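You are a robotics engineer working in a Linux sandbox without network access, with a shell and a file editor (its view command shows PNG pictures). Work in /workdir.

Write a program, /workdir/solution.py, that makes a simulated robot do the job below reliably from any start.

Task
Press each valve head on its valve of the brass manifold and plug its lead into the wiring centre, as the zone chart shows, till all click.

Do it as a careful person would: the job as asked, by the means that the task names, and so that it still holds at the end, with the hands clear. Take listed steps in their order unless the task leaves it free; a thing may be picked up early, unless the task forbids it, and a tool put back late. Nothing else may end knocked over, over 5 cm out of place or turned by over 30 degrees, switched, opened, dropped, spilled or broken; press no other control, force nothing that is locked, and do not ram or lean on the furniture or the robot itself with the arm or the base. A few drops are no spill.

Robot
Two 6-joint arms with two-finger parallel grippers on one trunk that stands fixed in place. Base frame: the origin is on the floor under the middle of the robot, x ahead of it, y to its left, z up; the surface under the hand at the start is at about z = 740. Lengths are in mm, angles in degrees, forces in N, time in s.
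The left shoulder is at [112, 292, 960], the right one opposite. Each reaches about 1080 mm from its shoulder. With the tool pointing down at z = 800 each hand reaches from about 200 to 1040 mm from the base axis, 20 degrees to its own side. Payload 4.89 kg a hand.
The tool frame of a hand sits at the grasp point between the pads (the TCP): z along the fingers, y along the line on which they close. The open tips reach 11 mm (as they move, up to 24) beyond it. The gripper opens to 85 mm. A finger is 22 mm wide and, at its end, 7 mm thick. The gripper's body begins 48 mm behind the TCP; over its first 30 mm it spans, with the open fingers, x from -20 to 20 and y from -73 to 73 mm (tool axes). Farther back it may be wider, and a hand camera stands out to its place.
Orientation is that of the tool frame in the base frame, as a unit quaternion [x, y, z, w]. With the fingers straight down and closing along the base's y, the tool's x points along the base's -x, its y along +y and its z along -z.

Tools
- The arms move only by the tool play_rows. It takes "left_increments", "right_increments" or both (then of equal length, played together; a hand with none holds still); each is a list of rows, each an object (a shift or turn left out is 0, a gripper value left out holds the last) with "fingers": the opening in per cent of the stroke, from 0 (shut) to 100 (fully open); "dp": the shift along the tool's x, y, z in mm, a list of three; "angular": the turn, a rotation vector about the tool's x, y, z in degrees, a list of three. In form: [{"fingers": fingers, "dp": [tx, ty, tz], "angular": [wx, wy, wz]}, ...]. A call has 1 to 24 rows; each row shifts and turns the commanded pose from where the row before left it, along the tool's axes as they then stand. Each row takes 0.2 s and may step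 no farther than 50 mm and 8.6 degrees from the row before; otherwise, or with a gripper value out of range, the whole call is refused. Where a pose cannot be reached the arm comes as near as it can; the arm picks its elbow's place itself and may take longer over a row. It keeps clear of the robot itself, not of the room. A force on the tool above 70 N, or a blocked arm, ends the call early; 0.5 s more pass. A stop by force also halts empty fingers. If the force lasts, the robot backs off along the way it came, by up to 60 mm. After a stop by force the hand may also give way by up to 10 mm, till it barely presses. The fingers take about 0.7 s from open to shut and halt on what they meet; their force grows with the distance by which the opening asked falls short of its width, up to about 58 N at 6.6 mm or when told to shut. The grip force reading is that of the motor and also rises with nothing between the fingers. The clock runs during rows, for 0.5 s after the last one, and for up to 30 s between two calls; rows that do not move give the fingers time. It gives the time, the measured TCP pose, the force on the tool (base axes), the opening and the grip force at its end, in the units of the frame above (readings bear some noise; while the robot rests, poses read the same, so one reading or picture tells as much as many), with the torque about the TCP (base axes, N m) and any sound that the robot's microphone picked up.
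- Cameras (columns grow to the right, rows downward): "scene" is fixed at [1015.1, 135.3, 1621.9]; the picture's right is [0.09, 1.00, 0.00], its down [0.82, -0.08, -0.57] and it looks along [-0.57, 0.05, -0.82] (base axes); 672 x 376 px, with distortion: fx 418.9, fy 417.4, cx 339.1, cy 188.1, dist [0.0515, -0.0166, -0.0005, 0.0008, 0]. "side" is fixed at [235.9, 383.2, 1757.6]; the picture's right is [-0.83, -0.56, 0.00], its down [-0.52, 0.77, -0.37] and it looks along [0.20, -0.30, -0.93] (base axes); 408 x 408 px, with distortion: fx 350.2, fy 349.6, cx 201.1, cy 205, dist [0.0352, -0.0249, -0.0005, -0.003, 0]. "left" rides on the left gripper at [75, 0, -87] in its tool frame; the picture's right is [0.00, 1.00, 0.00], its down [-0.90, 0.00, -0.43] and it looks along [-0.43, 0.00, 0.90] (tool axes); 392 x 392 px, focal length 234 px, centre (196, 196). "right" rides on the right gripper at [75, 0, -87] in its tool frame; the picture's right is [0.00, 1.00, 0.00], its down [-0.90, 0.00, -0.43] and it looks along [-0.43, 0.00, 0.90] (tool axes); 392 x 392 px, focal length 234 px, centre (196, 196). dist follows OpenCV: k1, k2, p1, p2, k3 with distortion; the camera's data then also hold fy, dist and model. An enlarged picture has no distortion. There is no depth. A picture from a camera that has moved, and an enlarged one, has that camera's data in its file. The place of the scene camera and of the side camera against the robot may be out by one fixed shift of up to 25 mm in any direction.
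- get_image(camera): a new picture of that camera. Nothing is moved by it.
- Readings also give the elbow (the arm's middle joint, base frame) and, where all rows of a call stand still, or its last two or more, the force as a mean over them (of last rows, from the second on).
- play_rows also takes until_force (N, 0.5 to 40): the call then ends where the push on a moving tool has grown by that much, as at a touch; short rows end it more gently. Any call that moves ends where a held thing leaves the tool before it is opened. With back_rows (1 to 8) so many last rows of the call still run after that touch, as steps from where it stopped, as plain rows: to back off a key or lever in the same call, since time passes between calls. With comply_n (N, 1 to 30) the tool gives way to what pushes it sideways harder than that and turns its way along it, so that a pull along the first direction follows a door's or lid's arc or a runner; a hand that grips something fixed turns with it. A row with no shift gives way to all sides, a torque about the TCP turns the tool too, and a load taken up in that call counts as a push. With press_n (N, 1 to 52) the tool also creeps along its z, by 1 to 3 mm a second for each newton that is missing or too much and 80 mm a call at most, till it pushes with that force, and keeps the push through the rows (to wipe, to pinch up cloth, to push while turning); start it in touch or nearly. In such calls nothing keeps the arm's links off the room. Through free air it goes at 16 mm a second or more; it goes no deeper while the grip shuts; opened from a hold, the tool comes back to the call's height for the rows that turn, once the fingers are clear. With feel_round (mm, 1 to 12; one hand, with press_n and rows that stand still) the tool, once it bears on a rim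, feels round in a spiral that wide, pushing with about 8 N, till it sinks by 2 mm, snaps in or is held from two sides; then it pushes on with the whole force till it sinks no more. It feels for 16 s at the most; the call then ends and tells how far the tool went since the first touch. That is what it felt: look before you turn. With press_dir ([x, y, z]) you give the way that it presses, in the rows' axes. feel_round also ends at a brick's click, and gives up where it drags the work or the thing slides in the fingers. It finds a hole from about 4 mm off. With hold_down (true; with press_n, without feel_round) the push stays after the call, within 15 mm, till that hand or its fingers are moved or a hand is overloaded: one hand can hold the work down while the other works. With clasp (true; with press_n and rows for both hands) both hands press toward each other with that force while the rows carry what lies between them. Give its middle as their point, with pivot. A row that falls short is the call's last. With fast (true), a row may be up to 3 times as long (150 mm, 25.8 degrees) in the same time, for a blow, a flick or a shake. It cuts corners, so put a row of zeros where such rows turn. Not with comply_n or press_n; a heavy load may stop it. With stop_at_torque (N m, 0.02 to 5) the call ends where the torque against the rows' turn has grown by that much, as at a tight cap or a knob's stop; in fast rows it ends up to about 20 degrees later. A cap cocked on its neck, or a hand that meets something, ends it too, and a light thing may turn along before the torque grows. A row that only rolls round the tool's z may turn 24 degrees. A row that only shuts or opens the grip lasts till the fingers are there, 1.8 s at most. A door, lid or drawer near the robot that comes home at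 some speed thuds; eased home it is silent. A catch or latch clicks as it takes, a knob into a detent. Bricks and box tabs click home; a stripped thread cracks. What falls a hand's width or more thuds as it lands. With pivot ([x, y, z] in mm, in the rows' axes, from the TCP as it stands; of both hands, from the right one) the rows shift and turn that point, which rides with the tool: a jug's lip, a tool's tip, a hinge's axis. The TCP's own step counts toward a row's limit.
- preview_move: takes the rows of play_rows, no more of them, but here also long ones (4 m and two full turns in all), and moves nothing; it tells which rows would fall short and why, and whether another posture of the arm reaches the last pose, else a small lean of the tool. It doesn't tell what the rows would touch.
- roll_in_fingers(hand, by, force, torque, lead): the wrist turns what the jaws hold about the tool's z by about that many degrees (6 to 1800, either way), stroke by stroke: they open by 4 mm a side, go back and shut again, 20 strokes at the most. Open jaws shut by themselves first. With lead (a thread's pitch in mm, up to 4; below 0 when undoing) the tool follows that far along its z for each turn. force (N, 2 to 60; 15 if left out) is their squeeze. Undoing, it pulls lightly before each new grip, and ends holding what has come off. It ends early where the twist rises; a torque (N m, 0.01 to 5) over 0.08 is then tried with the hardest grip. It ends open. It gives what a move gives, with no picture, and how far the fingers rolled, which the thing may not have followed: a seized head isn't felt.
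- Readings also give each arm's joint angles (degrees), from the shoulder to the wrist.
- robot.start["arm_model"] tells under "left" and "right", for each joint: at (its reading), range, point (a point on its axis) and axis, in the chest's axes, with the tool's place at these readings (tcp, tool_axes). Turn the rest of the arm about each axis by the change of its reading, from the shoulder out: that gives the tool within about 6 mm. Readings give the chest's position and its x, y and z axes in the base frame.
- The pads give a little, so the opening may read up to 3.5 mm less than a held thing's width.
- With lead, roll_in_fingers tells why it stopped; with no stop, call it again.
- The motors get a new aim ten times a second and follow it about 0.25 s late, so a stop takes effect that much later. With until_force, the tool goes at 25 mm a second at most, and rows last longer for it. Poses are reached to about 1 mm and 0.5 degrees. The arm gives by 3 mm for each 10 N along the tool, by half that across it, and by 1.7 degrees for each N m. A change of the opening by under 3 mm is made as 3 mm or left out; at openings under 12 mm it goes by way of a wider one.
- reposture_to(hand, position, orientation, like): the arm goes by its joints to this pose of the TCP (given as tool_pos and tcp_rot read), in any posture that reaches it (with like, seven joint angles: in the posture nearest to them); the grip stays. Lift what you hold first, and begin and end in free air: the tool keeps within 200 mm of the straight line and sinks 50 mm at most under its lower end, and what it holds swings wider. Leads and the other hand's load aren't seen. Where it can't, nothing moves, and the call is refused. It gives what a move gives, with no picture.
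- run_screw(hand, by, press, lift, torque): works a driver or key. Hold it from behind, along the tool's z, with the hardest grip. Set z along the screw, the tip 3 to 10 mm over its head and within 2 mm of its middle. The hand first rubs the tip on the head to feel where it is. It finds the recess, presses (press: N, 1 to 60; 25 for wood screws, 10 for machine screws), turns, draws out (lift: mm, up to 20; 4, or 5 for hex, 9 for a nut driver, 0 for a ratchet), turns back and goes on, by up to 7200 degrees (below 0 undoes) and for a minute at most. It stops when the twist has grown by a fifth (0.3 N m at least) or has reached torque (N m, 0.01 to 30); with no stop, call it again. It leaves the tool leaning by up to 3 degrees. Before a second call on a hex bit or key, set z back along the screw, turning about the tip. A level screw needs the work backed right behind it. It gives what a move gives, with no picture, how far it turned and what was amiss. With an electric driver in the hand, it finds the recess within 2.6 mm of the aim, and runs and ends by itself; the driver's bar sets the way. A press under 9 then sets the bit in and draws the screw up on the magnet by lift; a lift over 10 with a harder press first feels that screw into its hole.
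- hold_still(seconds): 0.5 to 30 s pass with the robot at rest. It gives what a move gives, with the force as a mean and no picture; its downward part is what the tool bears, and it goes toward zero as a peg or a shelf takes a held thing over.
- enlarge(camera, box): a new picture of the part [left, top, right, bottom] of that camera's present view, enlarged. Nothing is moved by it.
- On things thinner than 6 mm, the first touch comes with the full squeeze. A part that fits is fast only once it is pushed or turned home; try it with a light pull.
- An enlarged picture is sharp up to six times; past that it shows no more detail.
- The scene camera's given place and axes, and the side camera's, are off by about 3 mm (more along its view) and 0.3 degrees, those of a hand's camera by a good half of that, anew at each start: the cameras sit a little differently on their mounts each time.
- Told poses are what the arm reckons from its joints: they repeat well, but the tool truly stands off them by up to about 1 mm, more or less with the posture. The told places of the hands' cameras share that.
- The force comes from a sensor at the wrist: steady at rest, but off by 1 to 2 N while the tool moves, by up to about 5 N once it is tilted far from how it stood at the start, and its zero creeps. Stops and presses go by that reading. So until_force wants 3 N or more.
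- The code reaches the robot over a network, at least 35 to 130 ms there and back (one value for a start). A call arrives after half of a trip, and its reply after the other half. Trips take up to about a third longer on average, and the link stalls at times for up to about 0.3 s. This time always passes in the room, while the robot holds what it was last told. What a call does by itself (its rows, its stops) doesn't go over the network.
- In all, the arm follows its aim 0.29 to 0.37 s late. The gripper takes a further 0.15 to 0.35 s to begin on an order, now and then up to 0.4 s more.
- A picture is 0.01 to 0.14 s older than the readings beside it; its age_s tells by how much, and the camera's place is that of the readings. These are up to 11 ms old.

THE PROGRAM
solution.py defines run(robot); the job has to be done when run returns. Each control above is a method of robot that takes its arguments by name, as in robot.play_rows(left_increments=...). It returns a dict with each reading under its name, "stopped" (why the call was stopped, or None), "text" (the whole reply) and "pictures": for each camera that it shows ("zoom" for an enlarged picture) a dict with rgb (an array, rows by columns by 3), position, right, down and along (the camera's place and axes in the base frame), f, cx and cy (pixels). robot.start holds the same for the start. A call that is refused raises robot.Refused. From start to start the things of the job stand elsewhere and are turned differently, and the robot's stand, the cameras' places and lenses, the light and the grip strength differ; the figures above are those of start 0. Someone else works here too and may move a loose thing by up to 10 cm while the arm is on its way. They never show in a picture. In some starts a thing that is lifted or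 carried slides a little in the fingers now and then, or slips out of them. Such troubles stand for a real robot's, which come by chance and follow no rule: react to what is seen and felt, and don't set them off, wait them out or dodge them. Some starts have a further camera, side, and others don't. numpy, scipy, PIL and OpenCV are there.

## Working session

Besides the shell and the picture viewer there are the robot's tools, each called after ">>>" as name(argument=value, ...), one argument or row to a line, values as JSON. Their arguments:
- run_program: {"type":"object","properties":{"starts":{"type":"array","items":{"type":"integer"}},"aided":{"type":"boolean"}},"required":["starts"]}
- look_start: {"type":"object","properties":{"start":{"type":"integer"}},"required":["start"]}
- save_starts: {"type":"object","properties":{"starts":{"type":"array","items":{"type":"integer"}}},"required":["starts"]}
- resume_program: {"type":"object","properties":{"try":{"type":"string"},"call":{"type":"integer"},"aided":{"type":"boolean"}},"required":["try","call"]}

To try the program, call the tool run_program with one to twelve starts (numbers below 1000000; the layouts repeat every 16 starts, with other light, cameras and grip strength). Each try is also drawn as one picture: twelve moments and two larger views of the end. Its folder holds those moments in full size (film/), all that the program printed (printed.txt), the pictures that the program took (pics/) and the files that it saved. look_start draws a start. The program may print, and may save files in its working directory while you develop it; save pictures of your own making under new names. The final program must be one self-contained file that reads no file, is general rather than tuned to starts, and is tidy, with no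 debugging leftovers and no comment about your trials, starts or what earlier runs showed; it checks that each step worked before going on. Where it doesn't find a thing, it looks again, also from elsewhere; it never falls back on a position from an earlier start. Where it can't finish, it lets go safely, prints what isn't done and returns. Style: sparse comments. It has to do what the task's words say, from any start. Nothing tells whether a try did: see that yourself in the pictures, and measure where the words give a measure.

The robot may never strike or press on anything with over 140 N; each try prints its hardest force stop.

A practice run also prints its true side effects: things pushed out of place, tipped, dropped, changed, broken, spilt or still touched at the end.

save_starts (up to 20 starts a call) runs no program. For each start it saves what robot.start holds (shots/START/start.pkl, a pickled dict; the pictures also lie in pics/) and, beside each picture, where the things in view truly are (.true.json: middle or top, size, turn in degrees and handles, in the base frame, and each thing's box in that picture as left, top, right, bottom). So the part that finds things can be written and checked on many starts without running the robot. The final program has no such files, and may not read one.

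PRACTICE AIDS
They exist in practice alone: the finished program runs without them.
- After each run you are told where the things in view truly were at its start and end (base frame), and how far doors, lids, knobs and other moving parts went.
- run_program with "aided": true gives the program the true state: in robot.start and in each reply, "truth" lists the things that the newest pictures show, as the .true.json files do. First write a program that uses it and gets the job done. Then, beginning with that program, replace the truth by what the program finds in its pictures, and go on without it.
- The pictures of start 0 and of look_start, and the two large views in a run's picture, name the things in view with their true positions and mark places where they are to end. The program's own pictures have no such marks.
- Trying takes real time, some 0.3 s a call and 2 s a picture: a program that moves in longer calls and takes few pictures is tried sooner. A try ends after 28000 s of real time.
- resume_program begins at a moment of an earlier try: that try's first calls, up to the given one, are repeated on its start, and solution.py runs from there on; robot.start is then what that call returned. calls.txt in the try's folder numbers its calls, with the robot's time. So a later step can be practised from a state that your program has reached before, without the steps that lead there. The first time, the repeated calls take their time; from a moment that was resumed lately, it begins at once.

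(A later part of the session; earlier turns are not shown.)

```bash
cd /workdir && cat src/f_job.py
```

```text
# ---------------------------------------------------------------- handling

class Errand:
    """Carries out one plan: grasps the thing, carries it, and fits it or sets it down."""

    def __init__(self, plan, planner, claimed, failures):
        self.plan, self.planner, self.claimed, self.failures = plan, planner, claimed, failures
        self.arm, self.thing, self.hold = plan.arm, plan.thing, None

    def run(self):
        """Gives the thing as it is left, or None if that is not known."""
        if self.plan.purpose == 'tow':
            return self.tow()
        try:
            self.pick()
            if self.plan.purpose == 'fit':
                self.fit()
            else:
                self.set_down(self.plan.goal)
        except Setback:
            self.back_out()
            raise
        return Thing(self.thing.kind, self.thing.colour, *self.plan.goal)

    def look(self, p):
        self.arm.play([{}])
        return self.arm.look(p, 120 if self.thing.kind == 'head' else 85)

    def check_place(self):
        thing, view = self.thing, self.look(self.thing.p)
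        p, R = thing.p, thing.R
        for shape, stride in zip(SHAPES[thing.kind], (3, 1)):
            evidence = Evidence([view], shape, thing.colour, thing.p, self.claimed)
            p, R, _ = evidence.climb(p, R, [X, Y], [Z / 25], stride, stride / 8)
        aside = np.linalg.norm(cross(p - thing.p, unit(p - view.place)))
        if evidence.match(p, R) < 0.1 or aside > 4 or np.linalg.norm(p - thing.p) > 12 or R[:, 2] @ thing.axis < 0.95:
            raise Setback(f'the {thing.name} is no longer where it was')

    def pick(self):
        arm, thing, (p, R) = self.arm, self.thing, self.plan.grasp
        arm.travel(p - R[:, 2] * HOVER, R, opening=self.plan.opening)
        self.check_place()
        arm.move((p, R), step=5, until_force=6)
        if np.linalg.norm(arm.pose[0] - p) > 2.5:
            raise Setback(f'something is in the way of the {thing.name}')
        arm.grip(0)
        if not self.gripping():
            raise Setback(f'the fingers did not close cleanly on the {thing.name}')
        self.hold = within(arm.pose, (thing.p, thing.R))[0] * [1, 0, 1], R.T @ thing.R

    def tow(self):
        arm, (p, R) = self.arm, self.plan.grasp
        arm.travel(p + Z * HOVER, R, opening=self.plan.opening)
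        try:
            if arm.move((p + Z * 5, R), step=10, until_force=6):
                raise Setback(f'something is in the way of the {self.thing.colour} lead')
            if arm.move((p - Z * 4, R), step=2, until_force=3):
                arm.move((arm.pose[0] + Z * 0.5, R))
            arm.grip(0)
            self.hold = Z * finger_reach(0), np.eye(3)
            self.carry(self.plan.goal)
        finally:
            self.let_go()

    def gripping(self):
        return abs(self.arm.width - self.plan.width + 0.3) < 2.2

    def sight_hold(self, p, R):
        """The shift and the turn about the line of the fingers that a picture shows the held thing to have made."""
        kind, view, pivot = self.thing.kind, self.look(p), self.arm.pose[1][:, 1]
        ray = unit(p - view.place)
        shifts, spins = [cross(pivot, ray), pivot / 2], [pivot / 14]
        if kind == 'head':
            shifts.append(2 * ray)
        else:
            R = frame(R[:, 2], cross(pivot, R[:, 2]))
        coloured = Evidence([view], SHAPES[kind][0], self.thing.colour, p, self.claimed)
        fits = [(p, R), coloured.climb(p, R, shifts, spins, 4, 0.5)]
        for blur, stride in ((3.0, 1.0), (1.3, 0.4)):
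            edges = Edges(view, kind, blur)
            fits = [edges.climb(*fit[:2], shifts, spins, stride, 0.1) for fit in fits]
        seen, turned, contrast = fits[1] if fits[1][2] > fits[0][2] + 0.02 else fits[0]
        if contrast < 0.5 or coloured.match(seen, turned, ['own']) < -0.3:
            raise Setback(f'the {self.thing.name} sits askew in the fingers')
        return seen - p - pivot * ((seen - p) @ pivot), angle_about(pivot, R[:, 2], turned[:, 2]), contrast

    def check_hold(self):
        """Looks whether the thing has slid in the fingers, and takes that into account."""
        if not self.gripping():
            raise Setback(f'the {self.thing.name} slipped')
        place, axes = self.arm.pose
        p, R = place + axes @ self.hold[0], axes @ self.hold[1]
        shift, angle, _ = self.sight_hold(p, R)
        if np.linalg.norm(shift) > 2 or abs(angle) > 4.5:
            self.hold = within(self.arm.pose, (p + shift, turn(axes[:, 1], angle) @ R))
        if self.thing.kind == 'plug' and self.plan.purpose == 'fit' and (np.linalg.norm(shift) > 5 or abs(angle) > 25):
            raise Setback(f'the {self.thing.name} has slid too far in the fingers')

    def pose_for(self, thing_pose, offset):
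        p, R = holding(self.hold, thing_pose)
        return p + offset, R

    def carry(self, goal):
        arm = self.arm
        for pose in self.planner.way(arm, self.hold, self.plan.width, goal, 50 * min(self.failures, 4)):
            if np.linalg.norm(pose[0] - arm.aim[0]) > 1 or angle_between(pose[1], arm.aim[1]) > 1:
                # The force reading drifts as the tool tilts, so only a level carry can be guarded closely.
                guard = 11 if pose[1][:, 2] @ arm.aim[1][:, 2] > 0.9 else 20
                if arm.move(pose, step=20, until_force=guard):
                    raise Setback(f'the {self.thing.name} ' + ('is held back' if self.gripping() else 'slipped'))
        if np.linalg.norm(arm.pose[0] - goal[0]) > 5:
            raise Setback('the arm fell short')

    def set_down(self, thing_pose):
        self.carry(self.pose_for(thing_pose, Z * 30))
        self.check_hold()
        self.check_room(self.pose_for(thing_pose, 0))
        self.arm.reach(self.pose_for(thing_pose, Z * 30))
        self.arm.move(self.pose_for(thing_pose, -Z * 5), step=3, until_force=4)
        self.let_go()

    def check_room(self, pose):
        if self.planner.hand_costs([pose], self.plan.width, least=-1)[0] == np.inf:
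            raise Setback(f'the {self.thing.name} has slid too far in the fingers')

    def let_go(self):
        arm, self.hold = self.arm, None
        arm.grip(max(arm.width, self.plan.width) + RELEASE)
        arm.move((arm.aim[0] - arm.aim[1][:, 2] * HOVER, arm.aim[1]), step=20, until_force=12)

    def fit(self):
        arm, home = self.arm, self.plan.goal
        if self.thing.kind == 'head':
            way, travel = -Z, VALVE_TOP - VALVE_SEAT
            staging = Z * (travel + 14) - self.planner.bench.manifold[1][:, 0] * 75
        else:
            way, travel = home[1][:, 2], PIN_LENGTH
            staging = -way * (travel + 22)
        if np.linalg.norm(self.thing.p - home[0]) < travel + 3:
            if self.press(self.pose_for(home, 0)[0], way):
                return self.ease_off(way)
        else:
            self.carry(self.pose_for(home, staging))
        for feeling in (False, True, True):
            self.check_hold()
            self.check_room(self.pose_for(home, 0))
            if arm.move(self.pose_for(home, -way * (travel + 14)), step=20, until_force=11):
                raise Setback(f'the {self.thing.name} is held back')
            for gap in (7, 3.5):
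                arm.move(self.pose_for(home, -way * (travel + gap)), step=3, until_force=6)
            if feeling:
                heard = len(arm.link.sounds)
                arm.play([{}] * 3, press_n=35, feel_round=7, press_dir=(arm.pose[1].T @ way).tolist())
                arm.aim = arm.pose
                if arm.link.clicked(heard):
                    return self.ease_off(way)
            if self.press(self.pose_for(home, 0)[0], way):
                return self.ease_off(way)
            arm.move((arm.pose[0] - way * (travel + 14), arm.aim[1]), step=8)
        raise Setback(f'the {self.thing.name} does not go home')

    def press(self, home, way):
        """Pushes on in small steps; true once the thing has clicked, false if it only bears on the rim."""
        arm = self.arm
        heard, rest, touch = len(arm.link.sounds), arm.force, None
        for _ in range(30):
            push, short = (rest - arm.force) @ way, (home - arm.pose[0]) @ way
            if arm.link.clicked(heard):
                return True
            if push > 55 or short < -7 or not self.gripping():
                return abs(short) < 2.5 and push > 55
            if touch is None and push > 5:
                touch = push, short
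            if push > 20 and short > 4 and touch[1] - short < 0.06 * (push - touch[0]):
                return False
            arm.shift(way * 1.8, loaded=True)
        return False

    def ease_off(self, way):
        p, R = self.arm.pose
        self.arm.move((p + way * 1.5, R), loaded=True)
        self.let_go()

    def back_out(self):
        """After a setback, leaves the thing on the bench and the hand above it."""
        arm = self.arm
        if self.hold is not None and arm.width > self.plan.width - 6:
            p, R = self.plan.grasp
            try:
                self.carry((p + Z * 30, R))
            except Setback:
                pass
            arm.move((at_height(arm.aim[0], p[2] - 6), arm.aim[1]), step=5, until_force=5)
        self.let_go()


class Job:
    def __init__(self, link):
        self.link, self.bench = link, Bench(link)
        self.things, self.leads, self.covered, self.fitted = {}, {}, {}, set()
        self.rounds, self.failures, self.tried = Counter(), Counter(), []

    def claims(self, without=None):
        return self.bench.claims + sum((thing.claims() for key, thing in self.things.items() if key != without), [])

    def find(self, views, key, middle, half, near=None):
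        claimed = self.claims(key)
        thing = find_thing(views, *key, middle, half, claimed, near)
        if thing is None and key[0] == 'head':
            return find_upturned(views, *key, middle, half, claimed, near)
        return thing

    def survey(self, back=0, aside=0, up=0):
        """Finds the things that are not fitted yet."""
        middle = self.bench.middle
        views = self.link.scan([middle + Y * (y + aside) for y in (330, 110, -110, -330)], 20 + back, 440 + up, lean=-10)
        self.things = {key: self.things[key] for key in self.fitted}
        searches = [('head', find_thing), ('head', find_upturned), ('plug', find_thing)]
        for (kind, search), colour in itertools.product(searches, COLOURS):
            if (kind, colour) not in self.things:
                thing = search(views, kind, colour, middle, SEARCH_HALF, self.claims())
                if thing is not None:
                    self.things[kind, colour], self.covered[kind, colour] = thing, cover(views, thing)
        self.leads = leads_from_above(views, middle)
        guesses = {key: self.lead_end(key) for key in self.pending() if key not in self.things}
        self.things.update({key: thing for key, thing in guesses.items() if thing is not None})

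    def planner(self, key):
        others = [thing for other, thing in self.things.items() if other != key]
        return Planner(self.bench, self.things[key], others, self.leads, self.tried)

    def lead_end(self, key):
        """Where the lead of a thing that is not to be seen ends, or None."""
        points = self.leads[key[1]]
        partner = self.things.get(('plug' if key[0] == 'head' else 'head', key[1]))
        if partner is None or len(points) < 20:
            return None
        along = along_lead(points, at_height(partner.p, TABLE))
        return Thing(*key, points[np.argmax(np.where(along < 900, along, 0))] + Z * 5, np.eye(3), match=0.0)

    def install(self, key):
        for _ in range(4):
            planner, near = self.planner(key), self.things[key].p
            plans = planner.plans(self.link.arms, {})
            arm = self.link.use(plans[0].arm if plans and self.failures[key] % 3 < 2 else self.link.on_side(near))
            views = [arm.peer(near, *viewpoint, span=190) for viewpoint in planner.viewpoints(arm, self.failures[key])]
            thing = self.find(views, key, near, (70, 70), near)
            if thing is None and self.failures[key] % 2 == 0:
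                raise Setback(f'the {self.things[key].name} is not where it was')
            self.things[key] = thing or Thing(*key, near, np.eye(3), match=0.0)
            planner, leads = self.planner(key), leads_about(views, near, self.claims())
            plan = next(filter(planner.feasible, planner.plans([arm], leads)[:12]), None)
            if plan is None:
                raise Setback(f'there is no room to grasp the {self.things[key].name}')
            self.tried.append(plan.grasp)
            self.things[key] = Errand(plan, planner, self.claims(key), self.failures[key]).run()
            if plan.purpose == 'fit':
                self.fitted.add(key)
            if plan.purpose in ('fit', 'tow'):
                return
        raise Setback(f'the {self.things[key].name} does not come to rest as it should')

    def pending(self):
        """What can be done next; a plug only once its head is on."""
        keys = [('plug' if ('head', colour) in self.fitted else 'head', colour) for colour in COLOURS]
        return [key for key in keys if key not in self.fitted and self.rounds[key] < 10]

    def turn_of(self, key):
        """Heads that could fall or that block the sockets go first; then the leads with the least way to span."""
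        thing, bench = self.things[key], self.bench
        order = np.linalg.norm(bench.sockets[key[1]] - bench.valves[key[1]])
        if key[0] == 'head':
            blocking = np.linalg.norm((thing.p - list(bench.sockets.values()))[:, :2], axis=1).min() < 110
            order += 100 - 450 * blocking - 600 * ramp(thing.p[0] - bench.edge, 75, 45)
        return order + 800 * self.covered.get(key, 0) + 50 * self.failures[key] + 300 * (not thing.match)

    def inspect(self):
        """Looks at all that was fitted, and takes off the list what is not in its place."""
        for kind, arm, (p, R) in (('plug', self.link.right, self.bench.box), ('head', self.link.left, self.bench.manifold)):
            keys = [key for key in self.fitted if key[0] == kind]
            if keys:
                middle = np.mean([self.things[key].p for key in keys], axis=0)
                views = [self.link.use(arm).peer(middle, 140, 230, aside, lean=8, span=300) for aside in (-50, 50)]
                for key in keys:
                    thing = self.things[key]
                    evidence = Evidence(views, SHAPES[kind][1], key[1], thing.p, self.claims(key))
                    seen = evidence.climb(thing.p, thing.R, [thing.axis], [], 2, 0.2)[0]
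                    if (seen - thing.p) @ thing.axis * (1 if kind == 'head' else -1) > 4 or evidence.match(seen, thing.R, ['own']) < 0.15:
                        self.fitted.remove(key)
                        self.failures[key] += 1

    def work(self):
        while True:
            try:
                if not self.pending():
                    self.inspect()
                    if not self.pending():
                        return
                self.survey(*VIEWPOINTS[self.failures.total() % len(VIEWPOINTS)])
                key = min((key for key in self.pending() if key in self.things), key=self.turn_of, default=None)
            except Setback:
                key = None
            if key is None:
                if not self.pending():
                    return
                self.rounds.update(self.pending())
                self.failures.update(self.pending())
                continue
            try:
                self.rounds[key] += 1
                self.install(key)
            except Setback as setback:
                self.failures[key] += 1
                print('Trying again:', setback)


def run(robot):
    link, left_to_do = Link(robot), 'all of it'
    try:
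        job = Job(link)
        job.work()
        left_to_do = ', '.join(f'the {colour} {kind}' for kind in ('head', 'plug') for colour in COLOURS
                               if (kind, colour) not in job.fitted)
    except (Setback, robot.Refused) as setback:
        print('Giving up:', setback)
    for arm in link.arms:
        try:
            arm.park()
        except (Setback, robot.Refused):
            print(f'The {arm.side} arm could not be parked.')
    print(f'Not done: {left_to_do}.' if left_to_do else 'All heads and plugs have clicked home.')
```

```bash
cd /workdir && cat src/a_core.py
```

```text
"""Presses the valve heads onto the manifold and plugs their leads into the wiring centre, as the chart shows."""
import itertools
from collections import Counter, namedtuple

import cv2
import numpy as np
from scipy.optimize import least_squares
from scipy.sparse.csgraph import dijkstra
from scipy.spatial import cKDTree
from scipy.spatial.transform import Rotation

X, Y, Z = np.eye(3)
TABLE = 740.0
COLOURS = ('green', 'red', 'blue', 'yellow')

HEAD_RADIUS, HEAD_LENGTH, CAP_RADIUS, CAP_LENGTH, STUB_LEVEL = 21.3, 52.0, 18.1, 14.0, -18.0
PLUG_WIDTH, PLUG_LENGTH, PIN_LENGTH, LEAD_WIDTH = 16.0, 28.0, 10.0, 4.4
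VALVE_RADIUS, VALVE_PITCH, VALVE_TOP, VALVE_SEAT = 15.0, 62.0, TABLE + 97, TABLE + 90
SOCKET_PITCH, SOCKET_HEIGHT, BOX_TOP, BOARD_TOP = 50.0, TABLE + 44.4, TABLE + 80, TABLE + 18

STROKE = 85.0
CAMERA_PLACE = np.array([75.0, 0.0, -87.0])
CAMERA_AXES = np.array([[0.0, -0.9026, -0.4305], [1.0, 0.0, 0.0], [0.0, -0.4305, 0.9026]])
TRAVEL_HEIGHT = TABLE + 195
HOVER, RELEASE = 60.0, 16.0
SEARCH_HALF = 230, 500
VIEWPOINTS = (0, 0, 0), (40, 45, 30), (-30, -45, 10), (70, 0, 70)


class Setback(Exception):
    """A step did not work and has to be planned afresh."""


# ---------------------------------------------------------------- geometry

def unit(v):
    v = np.asarray(v, float)
    return v / np.linalg.norm(v, axis=-1, keepdims=True)


def cross(a, b):
    return np.array([a[1] * b[2] - a[2] * b[1], a[2] * b[0] - a[0] * b[2], a[0] * b[1] - a[1] * b[0]])


def frame(z, x):
    z = unit(z)
    x = unit(x - z * (x @ z))
    return np.column_stack([x, cross(z, x), z])


def turn(axis, degrees):
    return Rotation.from_rotvec(unit(axis) * degrees, degrees=True).as_matrix()


def heading(degrees):
    return np.array([np.cos(np.radians(degrees)), np.sin(np.radians(degrees)), 0.0])


def bearing(v):
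    return np.degrees(np.arctan2(v[1], v[0]))


def wrap(degrees):
    return (degrees + 180.0) % 360.0 - 180.0


def angle_about(axis, a, b):
    return np.degrees(np.arctan2(axis @ cross(a, b), a @ b))


def angle_between(R0, R1):
    return np.degrees(np.arccos(np.clip((np.trace(R0.T @ R1) - 1) / 2, -1, 1)))


def ramp(value, low, high):
    return np.clip((value - low) / (high - low), 0, 1)


def at_height(p, z):
    return np.array([p[0], p[1], z])


def tool_axes(yaw=0.0, lean=0.0):
    """Fingers down and leaning toward the heading yaw, with the camera behind them."""
    return turn(Z, yaw) @ turn(Y, -lean) @ np.diag([-1.0, 1.0, -1.0])


def looking_at(target, back, up, aside=0.0, yaw=0.0, lean=0.0):
    """The tool pose that puts the hand camera back from a target and above it."""
    R = tool_axes(yaw, lean)
    return target + turn(Z, yaw) @ [-back, aside, up] - R @ CAMERA_PLACE, R


def within(pose, thing_pose):
    """A thing's pose in the frame of a tool."""
    return pose[1].T @ (thing_pose[0] - pose[0]), pose[1].T @ thing_pose[1]


def holding(hold, thing_pose):
    """The tool pose that brings a thing, held so, to a pose."""
    R = thing_pose[1] @ hold[1].T
    return thing_pose[0] - R @ hold[0], R


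def box_corners(low, high):
    return np.array(list(itertools.product(*zip(low, high))), float)


def obstacle(points, along=X, rounding=0.0):
    """An upright block about some points: its middle, axes, half sizes, corner radius and top."""
    axes = turn(Z, bearing(along))[:2, :2]
    flat = points[:, :2] @ axes
    low, high = flat.min(axis=0), flat.max(axis=0)
    return axes @ (low + high) / 2, axes, (high - low) / 2, rounding * (high - low).min() / 2, points[:, 2].max()


def clearance(points, radii, obstacles):
    """For each set of spheres, the least gap to the obstacles."""
    least = np.full(len(points), np.inf)
    for middle, axes, half, rounding, top in obstacles:
        x, y = np.moveaxis(np.abs((points[..., :2] - middle) @ axes) - (half - rounding), -1, 0)
        flat = np.hypot(np.maximum(x, 0), np.maximum(y, 0)) + np.minimum(np.maximum(x, y), 0) - rounding
        over = points[..., 2] - top
        gaps = np.hypot(np.maximum(flat, 0), np.maximum(over, 0)) + np.minimum(np.maximum(flat, over), 0)
        least = np.minimum(least, (gaps - radii).min(axis=1))
    return least


# ---------------------------------------------------------------- arms

class Chain:
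    """Closed-form inverse kinematics of an arm, in the posture that it starts in."""

    def __init__(self, model, chest, axes):
        used = [i for i, axis in enumerate(model['axis']) if np.any(axis)]
        points = chest + np.array(model['point'])[used] @ axes
        spins = np.array(model['axis'])[used] @ axes
        tcp, R = chest + model['tcp'] @ axes, (model['tool_axes'] @ axes).T
        side, offsets = spins[1], (points - points[0]) @ spins[1]
        flat = points - np.outer(offsets, side)
        self.base = flat[1]
        self.upper, self.fore = np.linalg.norm(flat[2] - flat[1]), np.linalg.norm(flat[3] - flat[2])
        self.fore_offset, self.wrist_offset = offsets[3], (tcp - points[0]) @ side
        self.hand = (tcp - points[4]) @ R[:, 2]
        self.wrist = np.linalg.norm(tcp - self.hand * R[:, 2] - points[4])
        self.limits = np.array(model['range'])[used]
        angles, spin_axes, _ = self._solve(tcp, R)
        self.signs = np.sign(np.sum(spins * spin_axes, axis=1))
        self.zero = np.array(model['at'])[used] - self.signs * angles

    def _solve(self, p, R):
        z = R[:, 2]
        centre = p - self.hand * z
        reach = np.hypot(*(centre - self.base)[:2])
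        if reach < abs(self.wrist_offset) + 40:
            return None
        swing = bearing(centre - self.base) - np.degrees(np.arcsin(self.wrist_offset / reach))
        ahead, side = heading(swing), heading(swing + 90)
        link = unit(cross(z, side))
        knuckle = centre - self.wrist * link
        out, up = (knuckle - self.base) @ ahead, knuckle[2] - self.base[2]
        span = np.hypot(out, up)
        cosine = (span ** 2 + self.upper ** 2 - self.fore ** 2) / (2 * span * self.upper)
        if abs(cosine) >= 1:
            return None
        rise = np.arctan2(up, out) + np.arccos(cosine)
        upper = ahead * np.cos(rise) + Z * np.sin(rise)
        fore = unit(ahead * out + Z * up - self.upper * upper)
        angles = np.array([swing, angle_about(side, Z, upper), angle_about(side, upper, fore),
                           angle_about(side, fore, link), angle_about(link, side, z), angle_about(z, link, R[:, 0])])
        elbow = self.base + self.upper * upper + self.fore_offset * side
        return angles, np.array([Z, side, side, side, link, z]), (elbow, elbow + self.fore * fore, knuckle, centre)

    def joints(self, p, R):
        """Joint angles and the places of elbow and wrist joints, or None out of reach."""
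        solved = self._solve(p, R)
        if solved is None:
            return None
        middle = self.limits.mean(axis=1)
        return middle + wrap(self.zero + self.signs * solved[0] - middle), solved[2]

    def slack(self, q):
        """Degrees left to the nearest joint stop, straight elbow or straight wrist."""
        return min((q - self.limits[:, 0]).min(), (self.limits[:, 1] - q).min(), q[2] - 18, 70 - abs(q[4] - 90))

    def route(self, start, goal, step=45.0, swing=7.5):
        """Poses along a straight line, with the wrist rolling the way that its stops allow."""
        (p0, R0), (p1, R1) = start, goal
        ends = [self.joints(*start), self.joints(*goal)]
        if ends[0] is None or ends[1] is None:
            return None
        roll0, roll1 = ends[0][0][5], ends[1][0][5]
        count = max(1, int(np.ceil(max(np.linalg.norm(p1 - p0) / step, angle_between(R0, R1) / swing))))
        while True:
            poses = [start]
            for share in np.arange(1, count) / count:
                p = p0 + share * (p1 - p0)
                R = frame(R0[:, 2] + share * (R1[:, 2] - R0[:, 2]), poses[-1][1][:, 0])
                solved = self.joints(p, R)
                if solved is None:
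                    return None
                poses.append((p, R @ turn(Z, self.signs[5] * (roll0 + share * (roll1 - roll0) - solved[0][5]))))
            poses.append(goal)
            widest = max(angle_between(a[1], b[1]) for a, b in zip(poses, poses[1:]))
            if widest <= swing + 0.5:
                return poses[1:]
            if count > 150:
                return None
            count = int(count * min(widest / swing, 3)) + 1


class Arm:
    def __init__(self, link, side):
        self.link, self.side = link, side
        self.rest = np.array([370.0, 660.0 if side == 'left' else -660.0, TABLE + 340])
        start = link.robot.start
        self.chain = Chain(start['arm_model'][side], np.array(start['chest position']), np.array(start['chest axes']))
        self.aim = self.pose
        self.camera_fix = np.zeros(6)
        self.white = np.ones(3)

    def read(self, name):
        return np.array(self.link.state[f'{self.side}_{name}'], float)

    @property
    def pose(self):
        return self.read('tool_pos'), Rotation.from_quat(self.read('tcp_rot')).as_matrix()

    @property
    def width(self):
        return float(self.read('gripper_width'))

    @property
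    def force(self):
        return self.read('contact_force')

    def play(self, rows, **options):
        return self.link.play(**{self.side + '_increments': rows}, **options)

    def rows(self, poses):
        return [{'dp': (R0.T @ (p1 - p0)).tolist(), 'angular': Rotation.from_matrix(R0.T @ R1).as_rotvec(degrees=True).tolist()}
                for (p0, R0), (p1, R1) in itertools.pairwise([self.aim, *poses])]

    def follow(self, poses, opening=None, loaded=False, **options):
        """Runs through the poses; returns why the arm was stopped, or None."""
        for first in range(0, len(poses), 24):
            leg = poses[first:first + 24]
            rows = self.rows(leg)
            if opening is not None:
                rows[0]['fingers'] = 100 * min(opening / STROKE, 1.0)
            reply = self.play(rows, **options)
            stopped = reply['stopped'] or ('out of reach' if 'out of reach' in reply['text'] else None)
            self.aim = self.pose if stopped else leg[-1]
            if stopped:
                return stopped
        if not loaded:
            # Rows add to the robot's own aim, which is not reported, so the copy here is drawn toward the reading.
            (p0, R0), (p1, R1) = self.aim, self.pose
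            share = 0.35 if np.linalg.norm(p1 - p0) < 2 and angle_between(R0, R1) < 1 else 1.0
            drift = Rotation.from_matrix(R0.T @ R1).as_rotvec()
            self.aim = p0 + share * (p1 - p0), R0 @ Rotation.from_rotvec(share * drift).as_matrix()
        return None

    def path(self, goals, step=45.0, swing=7.5):
        poses = [self.aim]
        for goal in goals:
            leg = self.chain.route(poses[-1], goal, step, swing)
            if leg is None:
                raise Setback('a pose is out of reach')
            poses += leg
        return poses

    def can_pass(self, goals):
        """Asks the robot whether the arm would get through some poses."""
        try:
            poses = self.path(goals, 200, 45)[1:]
            reply = self.link.robot.preview_move(**{self.side + '_increments': self.rows(poses[:24])})
        except (Setback, self.link.robot.Refused):
            return False
        return 'fall short' not in reply['text']

    def move(self, *goals, step=45.0, swing=7.5, **options):
        """Goes through the goals in straight lines; where the arm cannot go on, it comes back."""
        poses = self.path(goals, step, swing)
        stopped = self.follow(poses[1:], **options)
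        if stopped == 'out of reach':
            p, R = self.aim
            last = np.argmin([np.linalg.norm(q - p) + 5 * angle_between(R, S) for q, S in poses])
            self.follow(self.path(poses[max(last - 1, 0)::-1])[1:])
            raise Setback('the arm fell short')
        return stopped

    def shift(self, offset, **options):
        return self.move((self.aim[0] + offset, self.aim[1]), **options)

    def reach(self, *goals, **options):
        """A move through free air that has to arrive."""
        for _ in range(3):
            if self.move(*goals, **options):
                raise Setback('the arm was stopped on its way')
            p, R = self.pose
            miss = np.linalg.norm(p - goals[-1][0])
            if miss < 2 and angle_between(R, goals[-1][1]) < 1.2:
                return
            if miss > 25:
                break
            goals = goals[-1:]
        raise Setback('the arm fell short')

    def overhead(self, p, R):
        """The goals that lead to a pose by way of a height that clears all that is on the bench."""
        p0, R0 = self.aim
        goals = [(at_height(p0, TRAVEL_HEIGHT), R0)] if p0[2] < TRAVEL_HEIGHT - 1 else []
        above = at_height(p, max(p[2], TRAVEL_HEIGHT)), R
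        direct = self.chain.route(goals[0] if goals else self.aim, above)
        if direct is None or min(self.chain.slack(self.chain.joints(*pose)[0]) for pose in direct) < 2:
            goals.append((np.array([430, (p0[1] + p[1]) / 2, TRAVEL_HEIGHT + 70]), tool_axes()))
        return goals + ([above] if p[2] < TRAVEL_HEIGHT - 1 else []) + [(p, R)]

    def travel(self, p, R, **options):
        try:
            self.reach(*self.overhead(p, R), **options)
        except Setback:
            self.escape()
            self.reach(*self.overhead(p, R), **options)

    def escape(self):
        """Finds a way up to where the arm has room all round."""
        p, R = self.aim
        free = np.array([480, self.rest[1] / 4, TRAVEL_HEIGHT + 90]), tool_axes()
        for offset in (Z * 0, X * 40, X * 80, Y * self.rest[1] / 10, -R[:, 2] * 50, -X * 50):
            goals = [(p + offset, R), (at_height(p + offset, max(p[2], TRAVEL_HEIGHT)), R), free]
            if self.can_pass(goals):
                return self.move(*goals, step=25, until_force=25)

    @property
    def parked(self):
        return bool(np.linalg.norm(self.pose[0] - self.rest) < 20)

    def park(self):
        if not self.parked:
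            self.travel(self.rest, tool_axes())

    def grip(self, opening):
        self.play([{'fingers': 100 * min(opening / STROKE, 1.0)}])

    def look(self, target=None, span=None):
        """A picture from the hand camera: the whole view, or span mm of it about the target."""
        robot = self.link.robot
        if span is None:
            return View(robot.get_image(camera=self.side)['pictures'][self.side], self)
        p, R = self.pose
        x, y, depth = (R @ CAMERA_AXES).T @ (target - p - R @ CAMERA_PLACE)
        half = float(np.clip(117 * span / depth, 33, 196))
        u, v = np.clip(196 + 234 * np.array([x, y]) / depth, half, 392 - half)
        box = [int(round(edge)) for edge in (u - half, v - half, u + half, v + half)]
        return View(robot.enlarge(camera=self.side, box=box)['pictures']['zoom'], self)

    def peer(self, target, *viewpoint, span=None, **options):
        self.travel(*looking_at(target, *viewpoint, **options), opening=STROKE)
        self.play([{}])
        return self.look(target, span)


class Link:
    """The robot with its arms, its latest readings and the sounds heard so far."""

    def __init__(self, robot):
        self.robot, self.state, self.sounds = robot, robot.start, []
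        self.left, self.right = self.arms = Arm(self, 'left'), Arm(self, 'right')

    def use(self, arm):
        """One arm works at a time, with the other one parked."""
        (self.right if arm is self.left else self.left).park()
        return arm

    def on_side(self, spot):
        return self.left if spot[1] > 0 else self.right

    def scan(self, spots, *viewpoint, **options):
        """Looks at each spot with the arm on its side, beginning with the arm that is out."""
        sweep = sorted(spots, key=lambda spot: spot[1], reverse=self.right.parked)
        return [self.use(self.on_side(spot)).peer(spot, *viewpoint, **options) for spot in sweep]

    def clicked(self, since):
        return any('snap' in sound or 'click' in sound for sound in self.sounds[since:])

    def play(self, **arguments):
        self.state = self.robot.play_rows(**arguments)
        if self.state.get('heard'):
            self.sounds.append(str(self.state['heard']))
        return self.state
```

```bash
cd /workdir && cat src/e_plan.py src/d_things.py
```

```text
# ---------------------------------------------------------------- planning

Plan = namedtuple('Plan', 'cost arm thing grasp opening width purpose goal')
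DETOURS = {'head': {'fit': 0, 'stand': 70, 'lay': 170, 'tow': 300}, 'plug': {'fit': 0, 'lay': 60, 'tow': 90}}
# The mast, both shoulders and the parked arm's upper link, as x, y toward the parked arm, radius and top.
BODY = (0, 0, 45, 1800), (60, -420, 75, 1030), (60, 420, 75, 1030), (175, 347, 70, 1030), (150, 300, 85, 1430)
ROBOT = {side: [obstacle(np.array([x, sign * y, 0]) + drum(radius, 0, top), rounding=1.0) for x, y, radius, top in BODY]
         for side, sign in (('left', -1), ('right', 1))}


def gripper_spheres(opening):
    """The gripper and its wrist as spheres (x, y, z, radius) in the tool frame."""
    tip, half = finger_reach(opening), opening / 2
    finger = [(x, half + y, tip - z, 0) for x in (-11, 0, 11) for y, z in ((0, 0), (7, 0), (13, 4), (13, 18), (13, 34))]
    finger += [(x, half + y, tip - z, 5) for x in (-17, 0, 17) for y, z in ((4, 47), (17, 47), (31, 48), (31, 70))]
    body = [(0, 0, -68, 26), (82, 0, -100, 27), (55, 0, -105, 24), (-42, 0, -103, 30)]
    body += [(0, 0, z, 46) for z in (-110, -150, -190)] + [(0, 0, -242, 62)]
    return np.array(finger + [(x, -y, z, r) for x, y, z, r in finger] + body, float)


def head_grasps(head):
    """Grasps as (TCP, axes, width, what they allow, cost)."""
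    axis = head.axis
    top = Z if abs(axis[2]) < 0.8 else X
    for spin in range(0, 360, 15):
        out = turn(axis, spin) @ frame(axis, top)[:, 0]
        yield head.p + axis * 19, frame(-axis, out), 2 * HEAD_RADIUS, ('fit', 'stand'), 0
        for side in (1, -1):
            R = frame(-out, side * cross(axis, out))
            for aside in (0, -10, 10):
                yield head.p + out * 5 + R[:, 0] * aside, R, HEAD_LENGTH, ('lay',), 15 + abs(aside)
            for pitch, offset in itertools.product((30, 40, 50, 60, 70, 90, 110, 135), (9, 14, 3)):
                z = -turn(cross(axis, out), pitch) @ axis
                grip = head.p + axis * (offset if pitch <= 90 else 9 - offset)
                cost = abs(pitch - 52) / 4 + abs(offset - 9) / 2 if pitch <= 70 else abs(offset - 9) / 2
                yield (grip - z * 11, frame(z, side * cross(cross(axis, out), z)), 2 * HEAD_RADIUS,
                       ('stand', 'lay') if pitch <= 70 else ('lay',), cost)


def plug_grasps(plug):
    for out in (plug.R[:, 0], plug.R[:, 1], -plug.R[:, 0], -plug.R[:, 1]):
        for lean, side, depth in itertools.product((12, 20, 30, 42, 0, -15, -30, -45), (1, -1), (5.5, 2.5)):
            z = turn(cross(plug.axis, out), lean) @ -out
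            sine, cosine = abs(np.sin(np.radians(lean))), np.cos(np.radians(lean))
            beyond = (depth - 11 * sine) / cosine
            p = plug.p - plug.axis * (1.5 if lean > 0 else 0) - z * (finger_reach(PLUG_WIDTH) - beyond)
            yield (p, frame(z, side * cross(cross(plug.axis, out), z)), PLUG_WIDTH,
                   ('fit', 'lay') if lean > 0 else ('lay',), abs(lean - 12) / 3 + (5.5 - depth) + 8 * (side > 0))


class Planner:
    """Chooses grasps and places for one thing that keep the hand clear of all else on the bench."""

    def __init__(self, bench, thing, others, leads, tried):
        self.bench, self.thing, self.tried = bench, thing, tried
        self.obstacles = bench.obstacles + sum((other.obstacles() for other in others), [])
        own = leads[thing.colour]
        self.leads = np.vstack([own[np.linalg.norm(own - thing.p, axis=1) > 70], np.zeros(3),
                                *(leads[colour] for colour in COLOURS if colour != thing.colour)])

    def hand_costs(self, poses, opening, least=1.5):
        """How near the gripper comes to things in each pose, as a cost; infinite where it would touch."""
        spheres = gripper_spheres(opening)
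        places, turns = (np.array(part) for part in zip(*poses))
        points = places[:, None] + spheres[:, :3] @ turns.transpose(0, 2, 1)
        gap = clearance(points, spheres[:, 3], self.obstacles)
        free = (gap > least) & ((points[..., 2] - spheres[:, 3]).min(axis=1) > TABLE + 1.5)
        return np.where(free, 30 * ramp(gap, 9, 1.5) ** 2 + 4 * ramp(gap, 30, 9), np.inf)

    def arm_cost(self, arm, p, R):
        """How awkward a pose is for an arm, there and at the height that it travels at."""
        cost = 0.0
        for place in (p, at_height(p, max(p[2], TRAVEL_HEIGHT))):
            solved = arm.chain.joints(place, R)
            if solved is None or arm.chain.slack(solved[0]) < 3:
                return np.inf
            elbow, *wrist = solved[1]
            links = np.array([*wrist, (2 * wrist[0] + elbow) / 3, (wrist[0] + 2 * elbow) / 3])
            hand = place + np.array([[0, 0, -60], [0, 0, -150], [0, 0, -242], [70, 0, -100]]) @ R.T
            gap = min(clearance(links[None], 65, self.obstacles)[0], links[:, 2].min() - 80 - TABLE,
                      clearance(np.vstack([links[:3], hand])[None], 70, ROBOT[arm.side])[0])
            if gap < 0:
                return np.inf
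            cost = max(cost, 20 * ramp(arm.chain.slack(solved[0]), 22, 3) + 15 * ramp(gap, 30, 0))
        return cost

    def viewpoints(self, arm, attempt):
        """Three ways to look at the thing from close by that the arm can take."""
        def cost(back, yaw):
            pose = looking_at(self.thing.p, back, 255, yaw=yaw)
            return self.hand_costs([pose], STROKE)[0] + self.arm_cost(arm, *pose)

        slanting = {yaw: cost(125, yaw) for yaw in range(-165, 180, 30)}
        wanted = (-45, -105, 15)[attempt % 3]
        first = min(slanting, key=lambda yaw: slanting[yaw] + slanting[wrap(yaw + 90)] + abs(yaw - wanted) / 6)
        if not np.isfinite(slanting[first] + slanting[wrap(first + 90)]):
            raise Setback(f'there is no room to look at the {self.thing.name}')
        return [(125, 255, 0, first), (0, 255, 0, first + 45), (125, 255, 0, first + 90)]

    def snagging(self, leads, p, R, width, opening):
        """The cost of the leads that lie where the fingers go."""
        x, y, z = np.abs((leads - p) @ R + [0, 0, 20]).T
        in_way = (x < 13) & (y > width / 2 - 6) & (y < opening / 2 + 14) & (z < finger_reach(width) + 20)
        failures = sum(np.linalg.norm(p - q) < 12 and angle_between(R, S) < 14 for q, S in self.tried)
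        return 60 * ramp((in_way & (y < opening / 2 + 3)).sum(), 0, 25) + 15 * ramp(in_way.sum(), 0, 40) + 25 * failures

    def approach_costs(self, poses, width, opening):
        return np.max([self.hand_costs([(p - R[:, 2] * back, R) for p, R in poses], span)
                       for back, span in ((0, width), (0, opening), (HOVER / 2, opening), (HOVER, opening))], axis=0)

    def grasps(self, leads):
        """The grasps for which there is room, cheapest first."""
        thing, found = self.thing, []
        options = [grasp for grasp in (head_grasps if thing.kind == 'head' else plug_grasps)(thing) if grasp[1][2, 2] < -0.45]
        leads = np.vstack([*leads.values(), thing.stub() if thing.kind == 'head' else np.zeros(3)])
        for width, (gap, extra) in itertools.product({grasp[2] for grasp in options}, ((9, 0), (4.5, 6))):
            batch, opening = [grasp for grasp in options if grasp[2] == width], width + 2 * gap
            for (p, R, _, purposes, cost), crowding in zip(batch, self.approach_costs([grasp[:2] for grasp in batch], width, opening)):
                if np.isfinite(crowding):
                    cost += crowding + extra + self.snagging(leads, p, R, width, opening) + 40 * abs(R[2, 1])
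                    found.append((cost, (p, R), opening, width, purposes))
        return sorted(found, key=lambda grasp: grasp[0])

    def tows(self, arm, leads):
        """Plans to pinch the thing's lead and pull it out into the open."""
        thing, opening = self.thing, 18.0
        own = leads.get(thing.colour, np.zeros((0, 3)))
        own = own[np.unique(own // 4, axis=0, return_index=True)[1]]
        if len(own) < 10:
            return
        foreign = np.vstack([np.zeros(3), *(points for colour, points in leads.items() if colour != thing.colour)])
        start = thing.placed(np.array([HEAD_RADIUS, 0, STUB_LEVEL]) if thing.kind == 'head' else -Z * PLUG_LENGTH / 2)
        spots = [self.bench.spots[k] for k, _ in self.open_spots(away=70)]
        for point, slack in zip(own, along_lead(own, start)):
            stretch = own[np.linalg.norm(own - point, axis=1) < 12]
            if not 25 < slack < 400 or len(stretch) < 5:
                continue
            _, extents, (tangent, *_) = np.linalg.svd(stretch - stretch.mean(axis=0), full_matrices=False)
            middle = stretch.mean(axis=0)
            p = at_height(middle, max(middle[2] - 4, TABLE + 2) + finger_reach(0))
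            for R in (frame(-Z, tangent), frame(-Z, -tangent)) if abs(tangent[2]) < 0.6 else ():
                cost = (slack / 4 + (middle[2] - TABLE) / 2 + 40 * extents[1] / extents[0] + self.arm_cost(arm, p, R)
                        + self.approach_costs([(p, R)], 0, opening)[0] + self.snagging(foreign, p, R, 0, opening))
                for spot in spots if np.isfinite(cost) else ():
                    end = at_height(spot + unit(spot - at_height(thing.p, TABLE)) * min(slack, 150), TABLE + 45)
                    if end[0] > self.bench.edge + 20 and np.isfinite(self.arm_cost(arm, end, R) + self.hand_costs([(end, R)], opening)[0]):
                        yield Plan(DETOURS[thing.kind]['tow'] + cost, arm, thing, (p, R), opening, LEAD_WIDTH, 'tow', (end, R))
                        break

    def homes(self):
        """The poses in which the thing can be fitted, with their costs."""
        p, R = self.bench.home(self.thing.kind, self.thing.colour)
        if self.thing.kind == 'plug':
            return [((p, R @ turn(Z, roll)), 0) for roll in (0, 90, 180, 270)]
        return [((p, R @ turn(Z, spin)), abs(spin) / 3) for spin in (0, 15, -15, 25, -30)]

    def open_spots(self, away=0.0):
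        """Indices of some bare spots on the bench, with their costs."""
        thing, spots = self.thing, self.bench.spots
        distances = np.linalg.norm((spots - thing.p)[:, :2], axis=1)
        costs = (45 * ramp(cKDTree(self.leads).query(spots)[0], 32, 18)
                 + 80 * ramp(clearance(spots[:, None], 0, self.obstacles), 80, 30) ** 2
                 + distances / 12 + 100 * (distances < away)
                 + np.linalg.norm((spots - self.bench.home(thing.kind, thing.colour)[0])[:, :2], axis=1) / 25
                 + 30 * ramp(spots[:, 0] - self.bench.edge, 130, 50))
        for _ in range(8):
            best = np.argmin(costs)
            yield best, costs[best]
            costs[np.linalg.norm(spots - spots[best], axis=1) < 45] = np.inf

    def places(self, hold, upright):
        """Poses on a bare part of the bench, with their costs."""
        thing, axis = self.thing, hold[1][:, 2]
        up = axis if upright else unit(axis * axis[2] - Z)
        level = frame(up, Y if abs(up[1]) < 0.7 else X).T @ hold[1]
        height = HEAD_LENGTH / 2 if upright else HEAD_RADIUS if thing.kind == 'head' else PLUG_WIDTH / 2
        turns = [turn(Z, yaw) @ level for yaw in range(0, 360, 20)]
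        swings = [abs(bearing(R[:, 2])) if thing.kind == 'plug' else angle_between(R, thing.R) for R in turns]
        return [((self.bench.spots[k] + Z * height, R), cost + swing / 6)
                for k, cost in self.open_spots() for R, swing in zip(turns, swings)]

    def best_goal(self, arm, grasp, width, purpose):
        hold = within(grasp, (self.thing.p, self.thing.R))
        goals = self.homes() if purpose == 'fit' else self.places(hold, purpose == 'stand')
        poses = [holding(hold, goal) for goal, _ in goals]
        costs = np.array([cost for _, cost in goals]) + np.max(
            [self.hand_costs([(p - R[:, 2] * back, R) for p, R in poses], width + RELEASE, least=0.5)
             for back in (0, HOVER)], axis=0)
        roll = arm.chain.joints(*grasp)[0][5]
        best = (np.inf, None)
        for k in np.argsort(costs)[:40]:
            if costs[k] < best[0]:
                cost = costs[k] + self.arm_cost(arm, *poses[k])
                if cost < best[0]:
                    cost += 40 * ramp(abs(arm.chain.joints(*poses[k])[0][5] - roll), 140, 300)
                    best = min(best, (cost, goals[k][0]), key=lambda option: option[0])
        return best

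    def plans(self, arms, leads):
        """Ways to fit the thing, or else to bring it into a pose from which it can be fitted; the best first."""
        grasps, plans = self.grasps(leads) if self.thing.match else [], []
        for (purpose, detour), arm in itertools.product(DETOURS[self.thing.kind].items(), arms):
            if any(plan.cost < detour for plan in plans):
                break
            if purpose == 'tow':
                plans += self.tows(arm, leads)
            usable = ((cost + self.arm_cost(arm, *grasp), grasp, opening, width)
                      for cost, grasp, opening, width, purposes in grasps if purpose in purposes)
            usable = sorted(itertools.islice((option for option in usable if np.isfinite(option[0])), 40),
                            key=lambda option: option[0])
            for cost, grasp, opening, width in usable[:24 if purpose == 'fit' else 6]:
                further, goal = self.best_goal(arm, grasp, width, purpose)
                if goal is not None:
                    plans.append(Plan(detour + cost + further, arm, self.thing, grasp, opening, width, purpose, goal))
        return sorted(plans, key=lambda plan: plan.cost)

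    def feasible(self, plan):
        """Whether the robot agrees that the arm gets to the grasp, on to the goal and away again."""
        arm, (p0, R0) = plan.arm, plan.grasp
        hold = within(plan.grasp, (self.thing.p, self.thing.R))
        p1, R1 = plan.goal if plan.purpose == 'tow' else holding(hold, plan.goal)
        height, clear = max(p0[2], p1[2]) + 60, p1 - R1[:, 2] * HOVER
        goals = [plan.grasp, (at_height(p0, height), R0), (at_height(p1, height), R1), (p1, R1), (clear, R1),
                 (at_height(clear, max(clear[2], TRAVEL_HEIGHT)), R1)]
        try:
            return arm.can_pass(arm.overhead(p0 - R0[:, 2] * HOVER, R0) + goals)
        except Setback:
            return False

    def way(self, arm, hold, width, goal, lowest=0):
        """The lowest clear way for the held thing from where the arm is to a tool pose: up, across and down."""
        (p0, R0), (p1, R1) = arm.aim, goal
        radius = 36 if self.thing.kind == 'head' else 26
        for height in (40, 65, 90, 120, 150, 190, 240):
            z = max(TABLE + 30 + height, p0[2], p1[2])
            ends = (at_height(p0, z), R0), (at_height(p1, z), R1)
            poses = arm.chain.route(*ends, step=12)
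            if height >= lowest and poses:
                held = np.array([p + R @ hold[0] for p, R in poses])
                gaps = clearance(held[:, None], radius, self.obstacles)
                if gaps.min() > min(8, gaps[-1] - 1) and self.hand_costs(poses, width, least=8).max() < np.inf:
                    return [*ends, goal]
        raise Setback(f'there is no clear way for the {self.thing.name}')
# ---------------------------------------------------------------- heads, plugs and leads

def stub_shape(step):
    """The sleeve and the first stretch of lead where they leave a head, along the head's x."""
    along_z = (lathe('white', (4, HEAD_RADIUS + 1), (4, HEAD_RADIUS + 9), step, 0.5)
               + lathe('own', (2.2, HEAD_RADIUS + 10), (2.2, HEAD_RADIUS + 17), step))
    R = turn(Y, 90)
    return Shape(step, [(label, points @ R.T + Z * STUB_LEVEL, normals @ R.T, areas)
                        for label, points, normals, areas in along_z])


def cup_shape(step):
    """A head that stands on its cap, of which hardly any colour shows."""
    low, high = -HEAD_LENGTH / 2, HEAD_LENGTH / 2
    return Shape(step, lathe('white', (0, low), (HEAD_RADIUS, low), step),
                 lathe('white', (HEAD_RADIUS, low), (HEAD_RADIUS, high - CAP_LENGTH), step),
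                 lathe('not white', (HEAD_RADIUS + 6, high), (HEAD_RADIUS + 14, high), step, 0.6))


def drum(radius, low, high):
    return np.array([radius * heading(angle) + Z * z for angle in range(0, 360, 20) for z in (low, high)])


class Thing:
    """A head (z toward its cap, x toward its lead) or a plug (z toward its pin) where it was seen.

    With a match of 0 its place is only a guess.
    """

    def __init__(self, kind, colour, p, R, match=1.0):
        self.kind, self.colour, self.p, self.R, self.match = kind, colour, p, R, match

    @property
    def name(self):
        return f'{self.colour} {self.kind}'

    @property
    def axis(self):
        return self.R[:, 2]

    def placed(self, points):
        return self.p + points @ self.R.T

    def hull(self, margin=0.0):
        if self.kind == 'head':
            return self.placed(drum(HEAD_RADIUS + margin, -HEAD_LENGTH / 2 - margin, HEAD_LENGTH / 2 + margin))
        half = np.array([PLUG_WIDTH, PLUG_WIDTH, PLUG_LENGTH]) / 2 + margin
        return self.placed(box_corners(-half, half))

    def stub(self):
        return self.placed(np.mgrid[HEAD_RADIUS:HEAD_RADIUS + 12:2, -4:5:4, -4:5:4].reshape(3, -1).T + Z * STUB_LEVEL)

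    def obstacles(self):
        if not self.match:
            return []
        if self.kind == 'head':
            return [obstacle(self.hull(), self.axis, abs(self.axis[2])), obstacle(self.stub(), self.R[:, 0])]
        half = np.array([PLUG_WIDTH / 2, PLUG_WIDTH / 2, PLUG_LENGTH / 2 + PIN_LENGTH - 2])
        return [obstacle(self.placed(box_corners(-half, half)), self.axis)]

    def claims(self, margin=2.0):
        if not self.match:
            return []
        if self.kind == 'plug':
            return [(self.colour, self.hull(margin))]
        cap = drum(HEAD_RADIUS + margin, HEAD_LENGTH / 2 - CAP_LENGTH - margin, HEAD_LENGTH / 2 + margin)
        return [(self.colour, self.placed(cap)), ('white', self.hull(margin))]


def colour_spots(views, colour, grid, size, claimed, count):
    """The places in a stack of level grids at which the views best agree on a patch of the colour."""
    total, weight = 0.0, 0.3
    flat = grid.reshape(-1, grid.shape[2], 3)
    for view in views:
        free = view.shades[colour] * view.clear * (1 - view.outline([part for c, part in claimed if c == colour]))
        blur = size * view.f / np.linalg.norm(view.place - grid.mean(axis=(0, 1, 2)))
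        total = total + np.sqrt(view.sample(cv2.GaussianBlur(free.astype(np.float32), (0, 0), blur), flat))
        weight = weight + view.sample(view.clear, flat)
    score, points, spots = (total / np.maximum(weight, 2.3)).ravel(), grid.reshape(-1, 3), []
    while len(spots) < count and score.max() > 0.3:
        spots.append(points[np.argmax(score)])
        score[np.linalg.norm((points - spots[-1]) * [1, 1, 0.5], axis=1) < 4 * size] = 0
    return spots


def resting_poses(kind, spot, level):
    """Ways in which a thing with its coloured part near spot can rest on a level surface."""
    lying = [frame(heading(yaw), Z) for yaw in range(0, 360, 15)]
    if kind == 'plug':
        poses, step = [(Z * PLUG_WIDTH / 2, R) for R in lying], 4.0
    else:
        poses, step = [(Z * HEAD_RADIUS - R[:, 2] * (HEAD_LENGTH - CAP_LENGTH) / 2, R) for R in lying], 6.0
        poses += [(Z * HEAD_LENGTH / 2, frame(up, X)) for up in (Z, -Z)]
    about = level_grid(spot, 2 * step, 2 * step, step * 0.99, level).reshape(-1, 1, 3)
    places = about + np.array([p for p, _ in poses])
    return places.reshape(-1, 3), np.tile([R for _, R in poses], (len(about), 1, 1))


def find_exit(views, head, near, claimed):
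    """Turns a head's x to where its lead leaves it; gives the share of the views that show the lead there."""
    turns = head.R @ Rotation.from_rotvec(np.outer(range(0, 360, 5), Z), degrees=True).as_matrix()
    evidence = Evidence(views, stub_shape(1.5), head.colour, near, claimed + head.claims(1))
    head.R = turns[np.argmax(evidence.rate(np.tile(head.p, (len(turns), 1)), turns))]
    start = head.placed(box_corners((HEAD_RADIUS + 11, -1, STUB_LEVEL - 1), (HEAD_RADIUS + 13, 1, STUB_LEVEL + 2)))
    return np.mean([view.sample(view.shades[head.colour], start[None]).max() for view in views])


def find_thing(views, kind, colour, middle, half, claimed, near=None):
    """Searches the bench about middle for a head or plug by its colour; None if it is not there."""
    size, lever = (7.0, 26.0) if kind == 'head' else (4.0, 16.0)
    grid = np.array([level_grid(middle, *half, 5.0, z) for z in TABLE + np.array([8, 22, 36, 50, 70, 90, 112, 135])])
    coarse, fine = (Evidence(views, shape, colour, near, claimed) for shape in SHAPES[kind])
    fits = []
    for spot in colour_spots(views, colour, grid, size, claimed, 4):
        for level in {TABLE, BOARD_TOP, max(BOARD_TOP, spot[2] - size * 2.5), max(TABLE, spot[2] - size * 6)}:
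            places, turns = resting_poses(kind, spot, level)
            best = np.argmax(coarse.rate(places, turns))
            fits.append(coarse.climb(places[best], turns[best], [X, Y], [Z / lever], 2, 1))
    if not fits:
        return None
    p, R, _ = max(fits, key=lambda fit: fit[2])
    p, R, resting = fine.climb(p, R, [X, Y], [Z / lever], 1, 0.1)
    spins = R.T[:2] / lever if kind == 'head' else R.T / lever
    p_free, R_free, free = fine.climb(*coarse.climb(p, R, np.eye(3), spins, 2, 1)[:2], np.eye(3), spins, 1, 0.1)
    apart = np.linalg.norm(p_free - p) > 2.5 or R[:, 2] @ R_free[:, 2] < 0.997 or angle_between(R, R_free) > 15
    if p[2] > TABLE + 30 or (apart and free > resting * (1.06 if near is None else 1.015)):
        p, R = p_free, R_free
    thing = Thing(kind, colour, p, R, min(fine.match(p, R), fine.match(p, R, ['own'])))
    if thing.match < 0.25:
        return None
    if kind == 'head':
        find_exit(views, thing, near, claimed)
    return thing


def find_upturned(views, kind, colour, middle, half, claimed, near=None):
    """Searches for a head that stands on its cap, by its white body and the colour of its lead."""
    coarse, fine = (Evidence(views, cup_shape(step), colour, near, claimed) for step in (7.0, 2.5))
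    places, R = level_grid(middle, *half, 7.0, TABLE + HEAD_LENGTH / 2).reshape(-1, 3), frame(-Z, X)
    scores = coarse.rate(places, np.broadcast_to(R, (len(places), 3, 3)))
    for _ in range(3):
        p = fine.climb(places[np.argmax(scores)], R, [X, Y], [], 2, 0.1)[0]
        head = Thing(kind, colour, p, R, fine.match(p, R))
        if head.match > 0.55 and find_exit(views, head, near, claimed) > 0.2:
            return head
        scores[np.linalg.norm(places - p, axis=1) < 35] = -np.inf
    return None


def leads_about(views, middle, claimed):
    """By colour, the places near middle at which the views agree on a lead."""
    grid = np.concatenate([level_grid(middle, 90, 90, 2.0, z) for z in np.arange(TABLE + 2, middle[2] + 70, 2.0)])
    hidden = [view.sample(np.maximum(1 - view.clear, view.outline([part for _, part in claimed])), grid, 1.0) > 0.5
              for view in views]
    found = {}
    for colour in COLOURS:
        own = [part for c, part in claimed if c == colour]
        shown = np.array([view.sample(view.shades[colour] * view.clear * (1 - view.outline(own)), grid) > 0.5 for view in views])
        found[colour] = grid[(shown | hidden).all(axis=0) & (shown.sum(axis=0) >= 2)]
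    return found


def along_lead(points, start):
    """How far each point of a lead lies along it from start; gaps count the more, the wider they are."""
    tree = cKDTree(points)
    gaps = tree.sparse_distance_matrix(tree, 30).tocsr()
    gaps.data *= np.maximum(gaps.data / 8, 1)
    distance, first = tree.query(start)
    return distance + dijkstra(gaps, indices=first)


def leads_from_above(views, middle):
    """By colour, the places on the bench that leads lie on or pass over."""
    grid = level_grid(middle, 200, 520, 3.0, TABLE + 3)
    steep = [np.linalg.norm((grid - view.place)[..., :2], axis=-1) < 270 for view in views]
    return {colour: grid[np.any([(view.sample(view.shades[colour] * view.clear, grid) > 0.4) & near
                                 for view, near in zip(views, steep)], axis=0)] for colour in COLOURS}


def cover(views, thing):
    """The share of a thing that other colours' leads hide from the steepest view."""
    view = min(views, key=lambda view: np.linalg.norm((view.place - thing.p)[:2]))
    inside = view.outline([thing.hull(-1)])
    return float((inside * sum(view.shades[c] for c in COLOURS if c != thing.colour)).sum() / max(inside.sum(), 1))
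```

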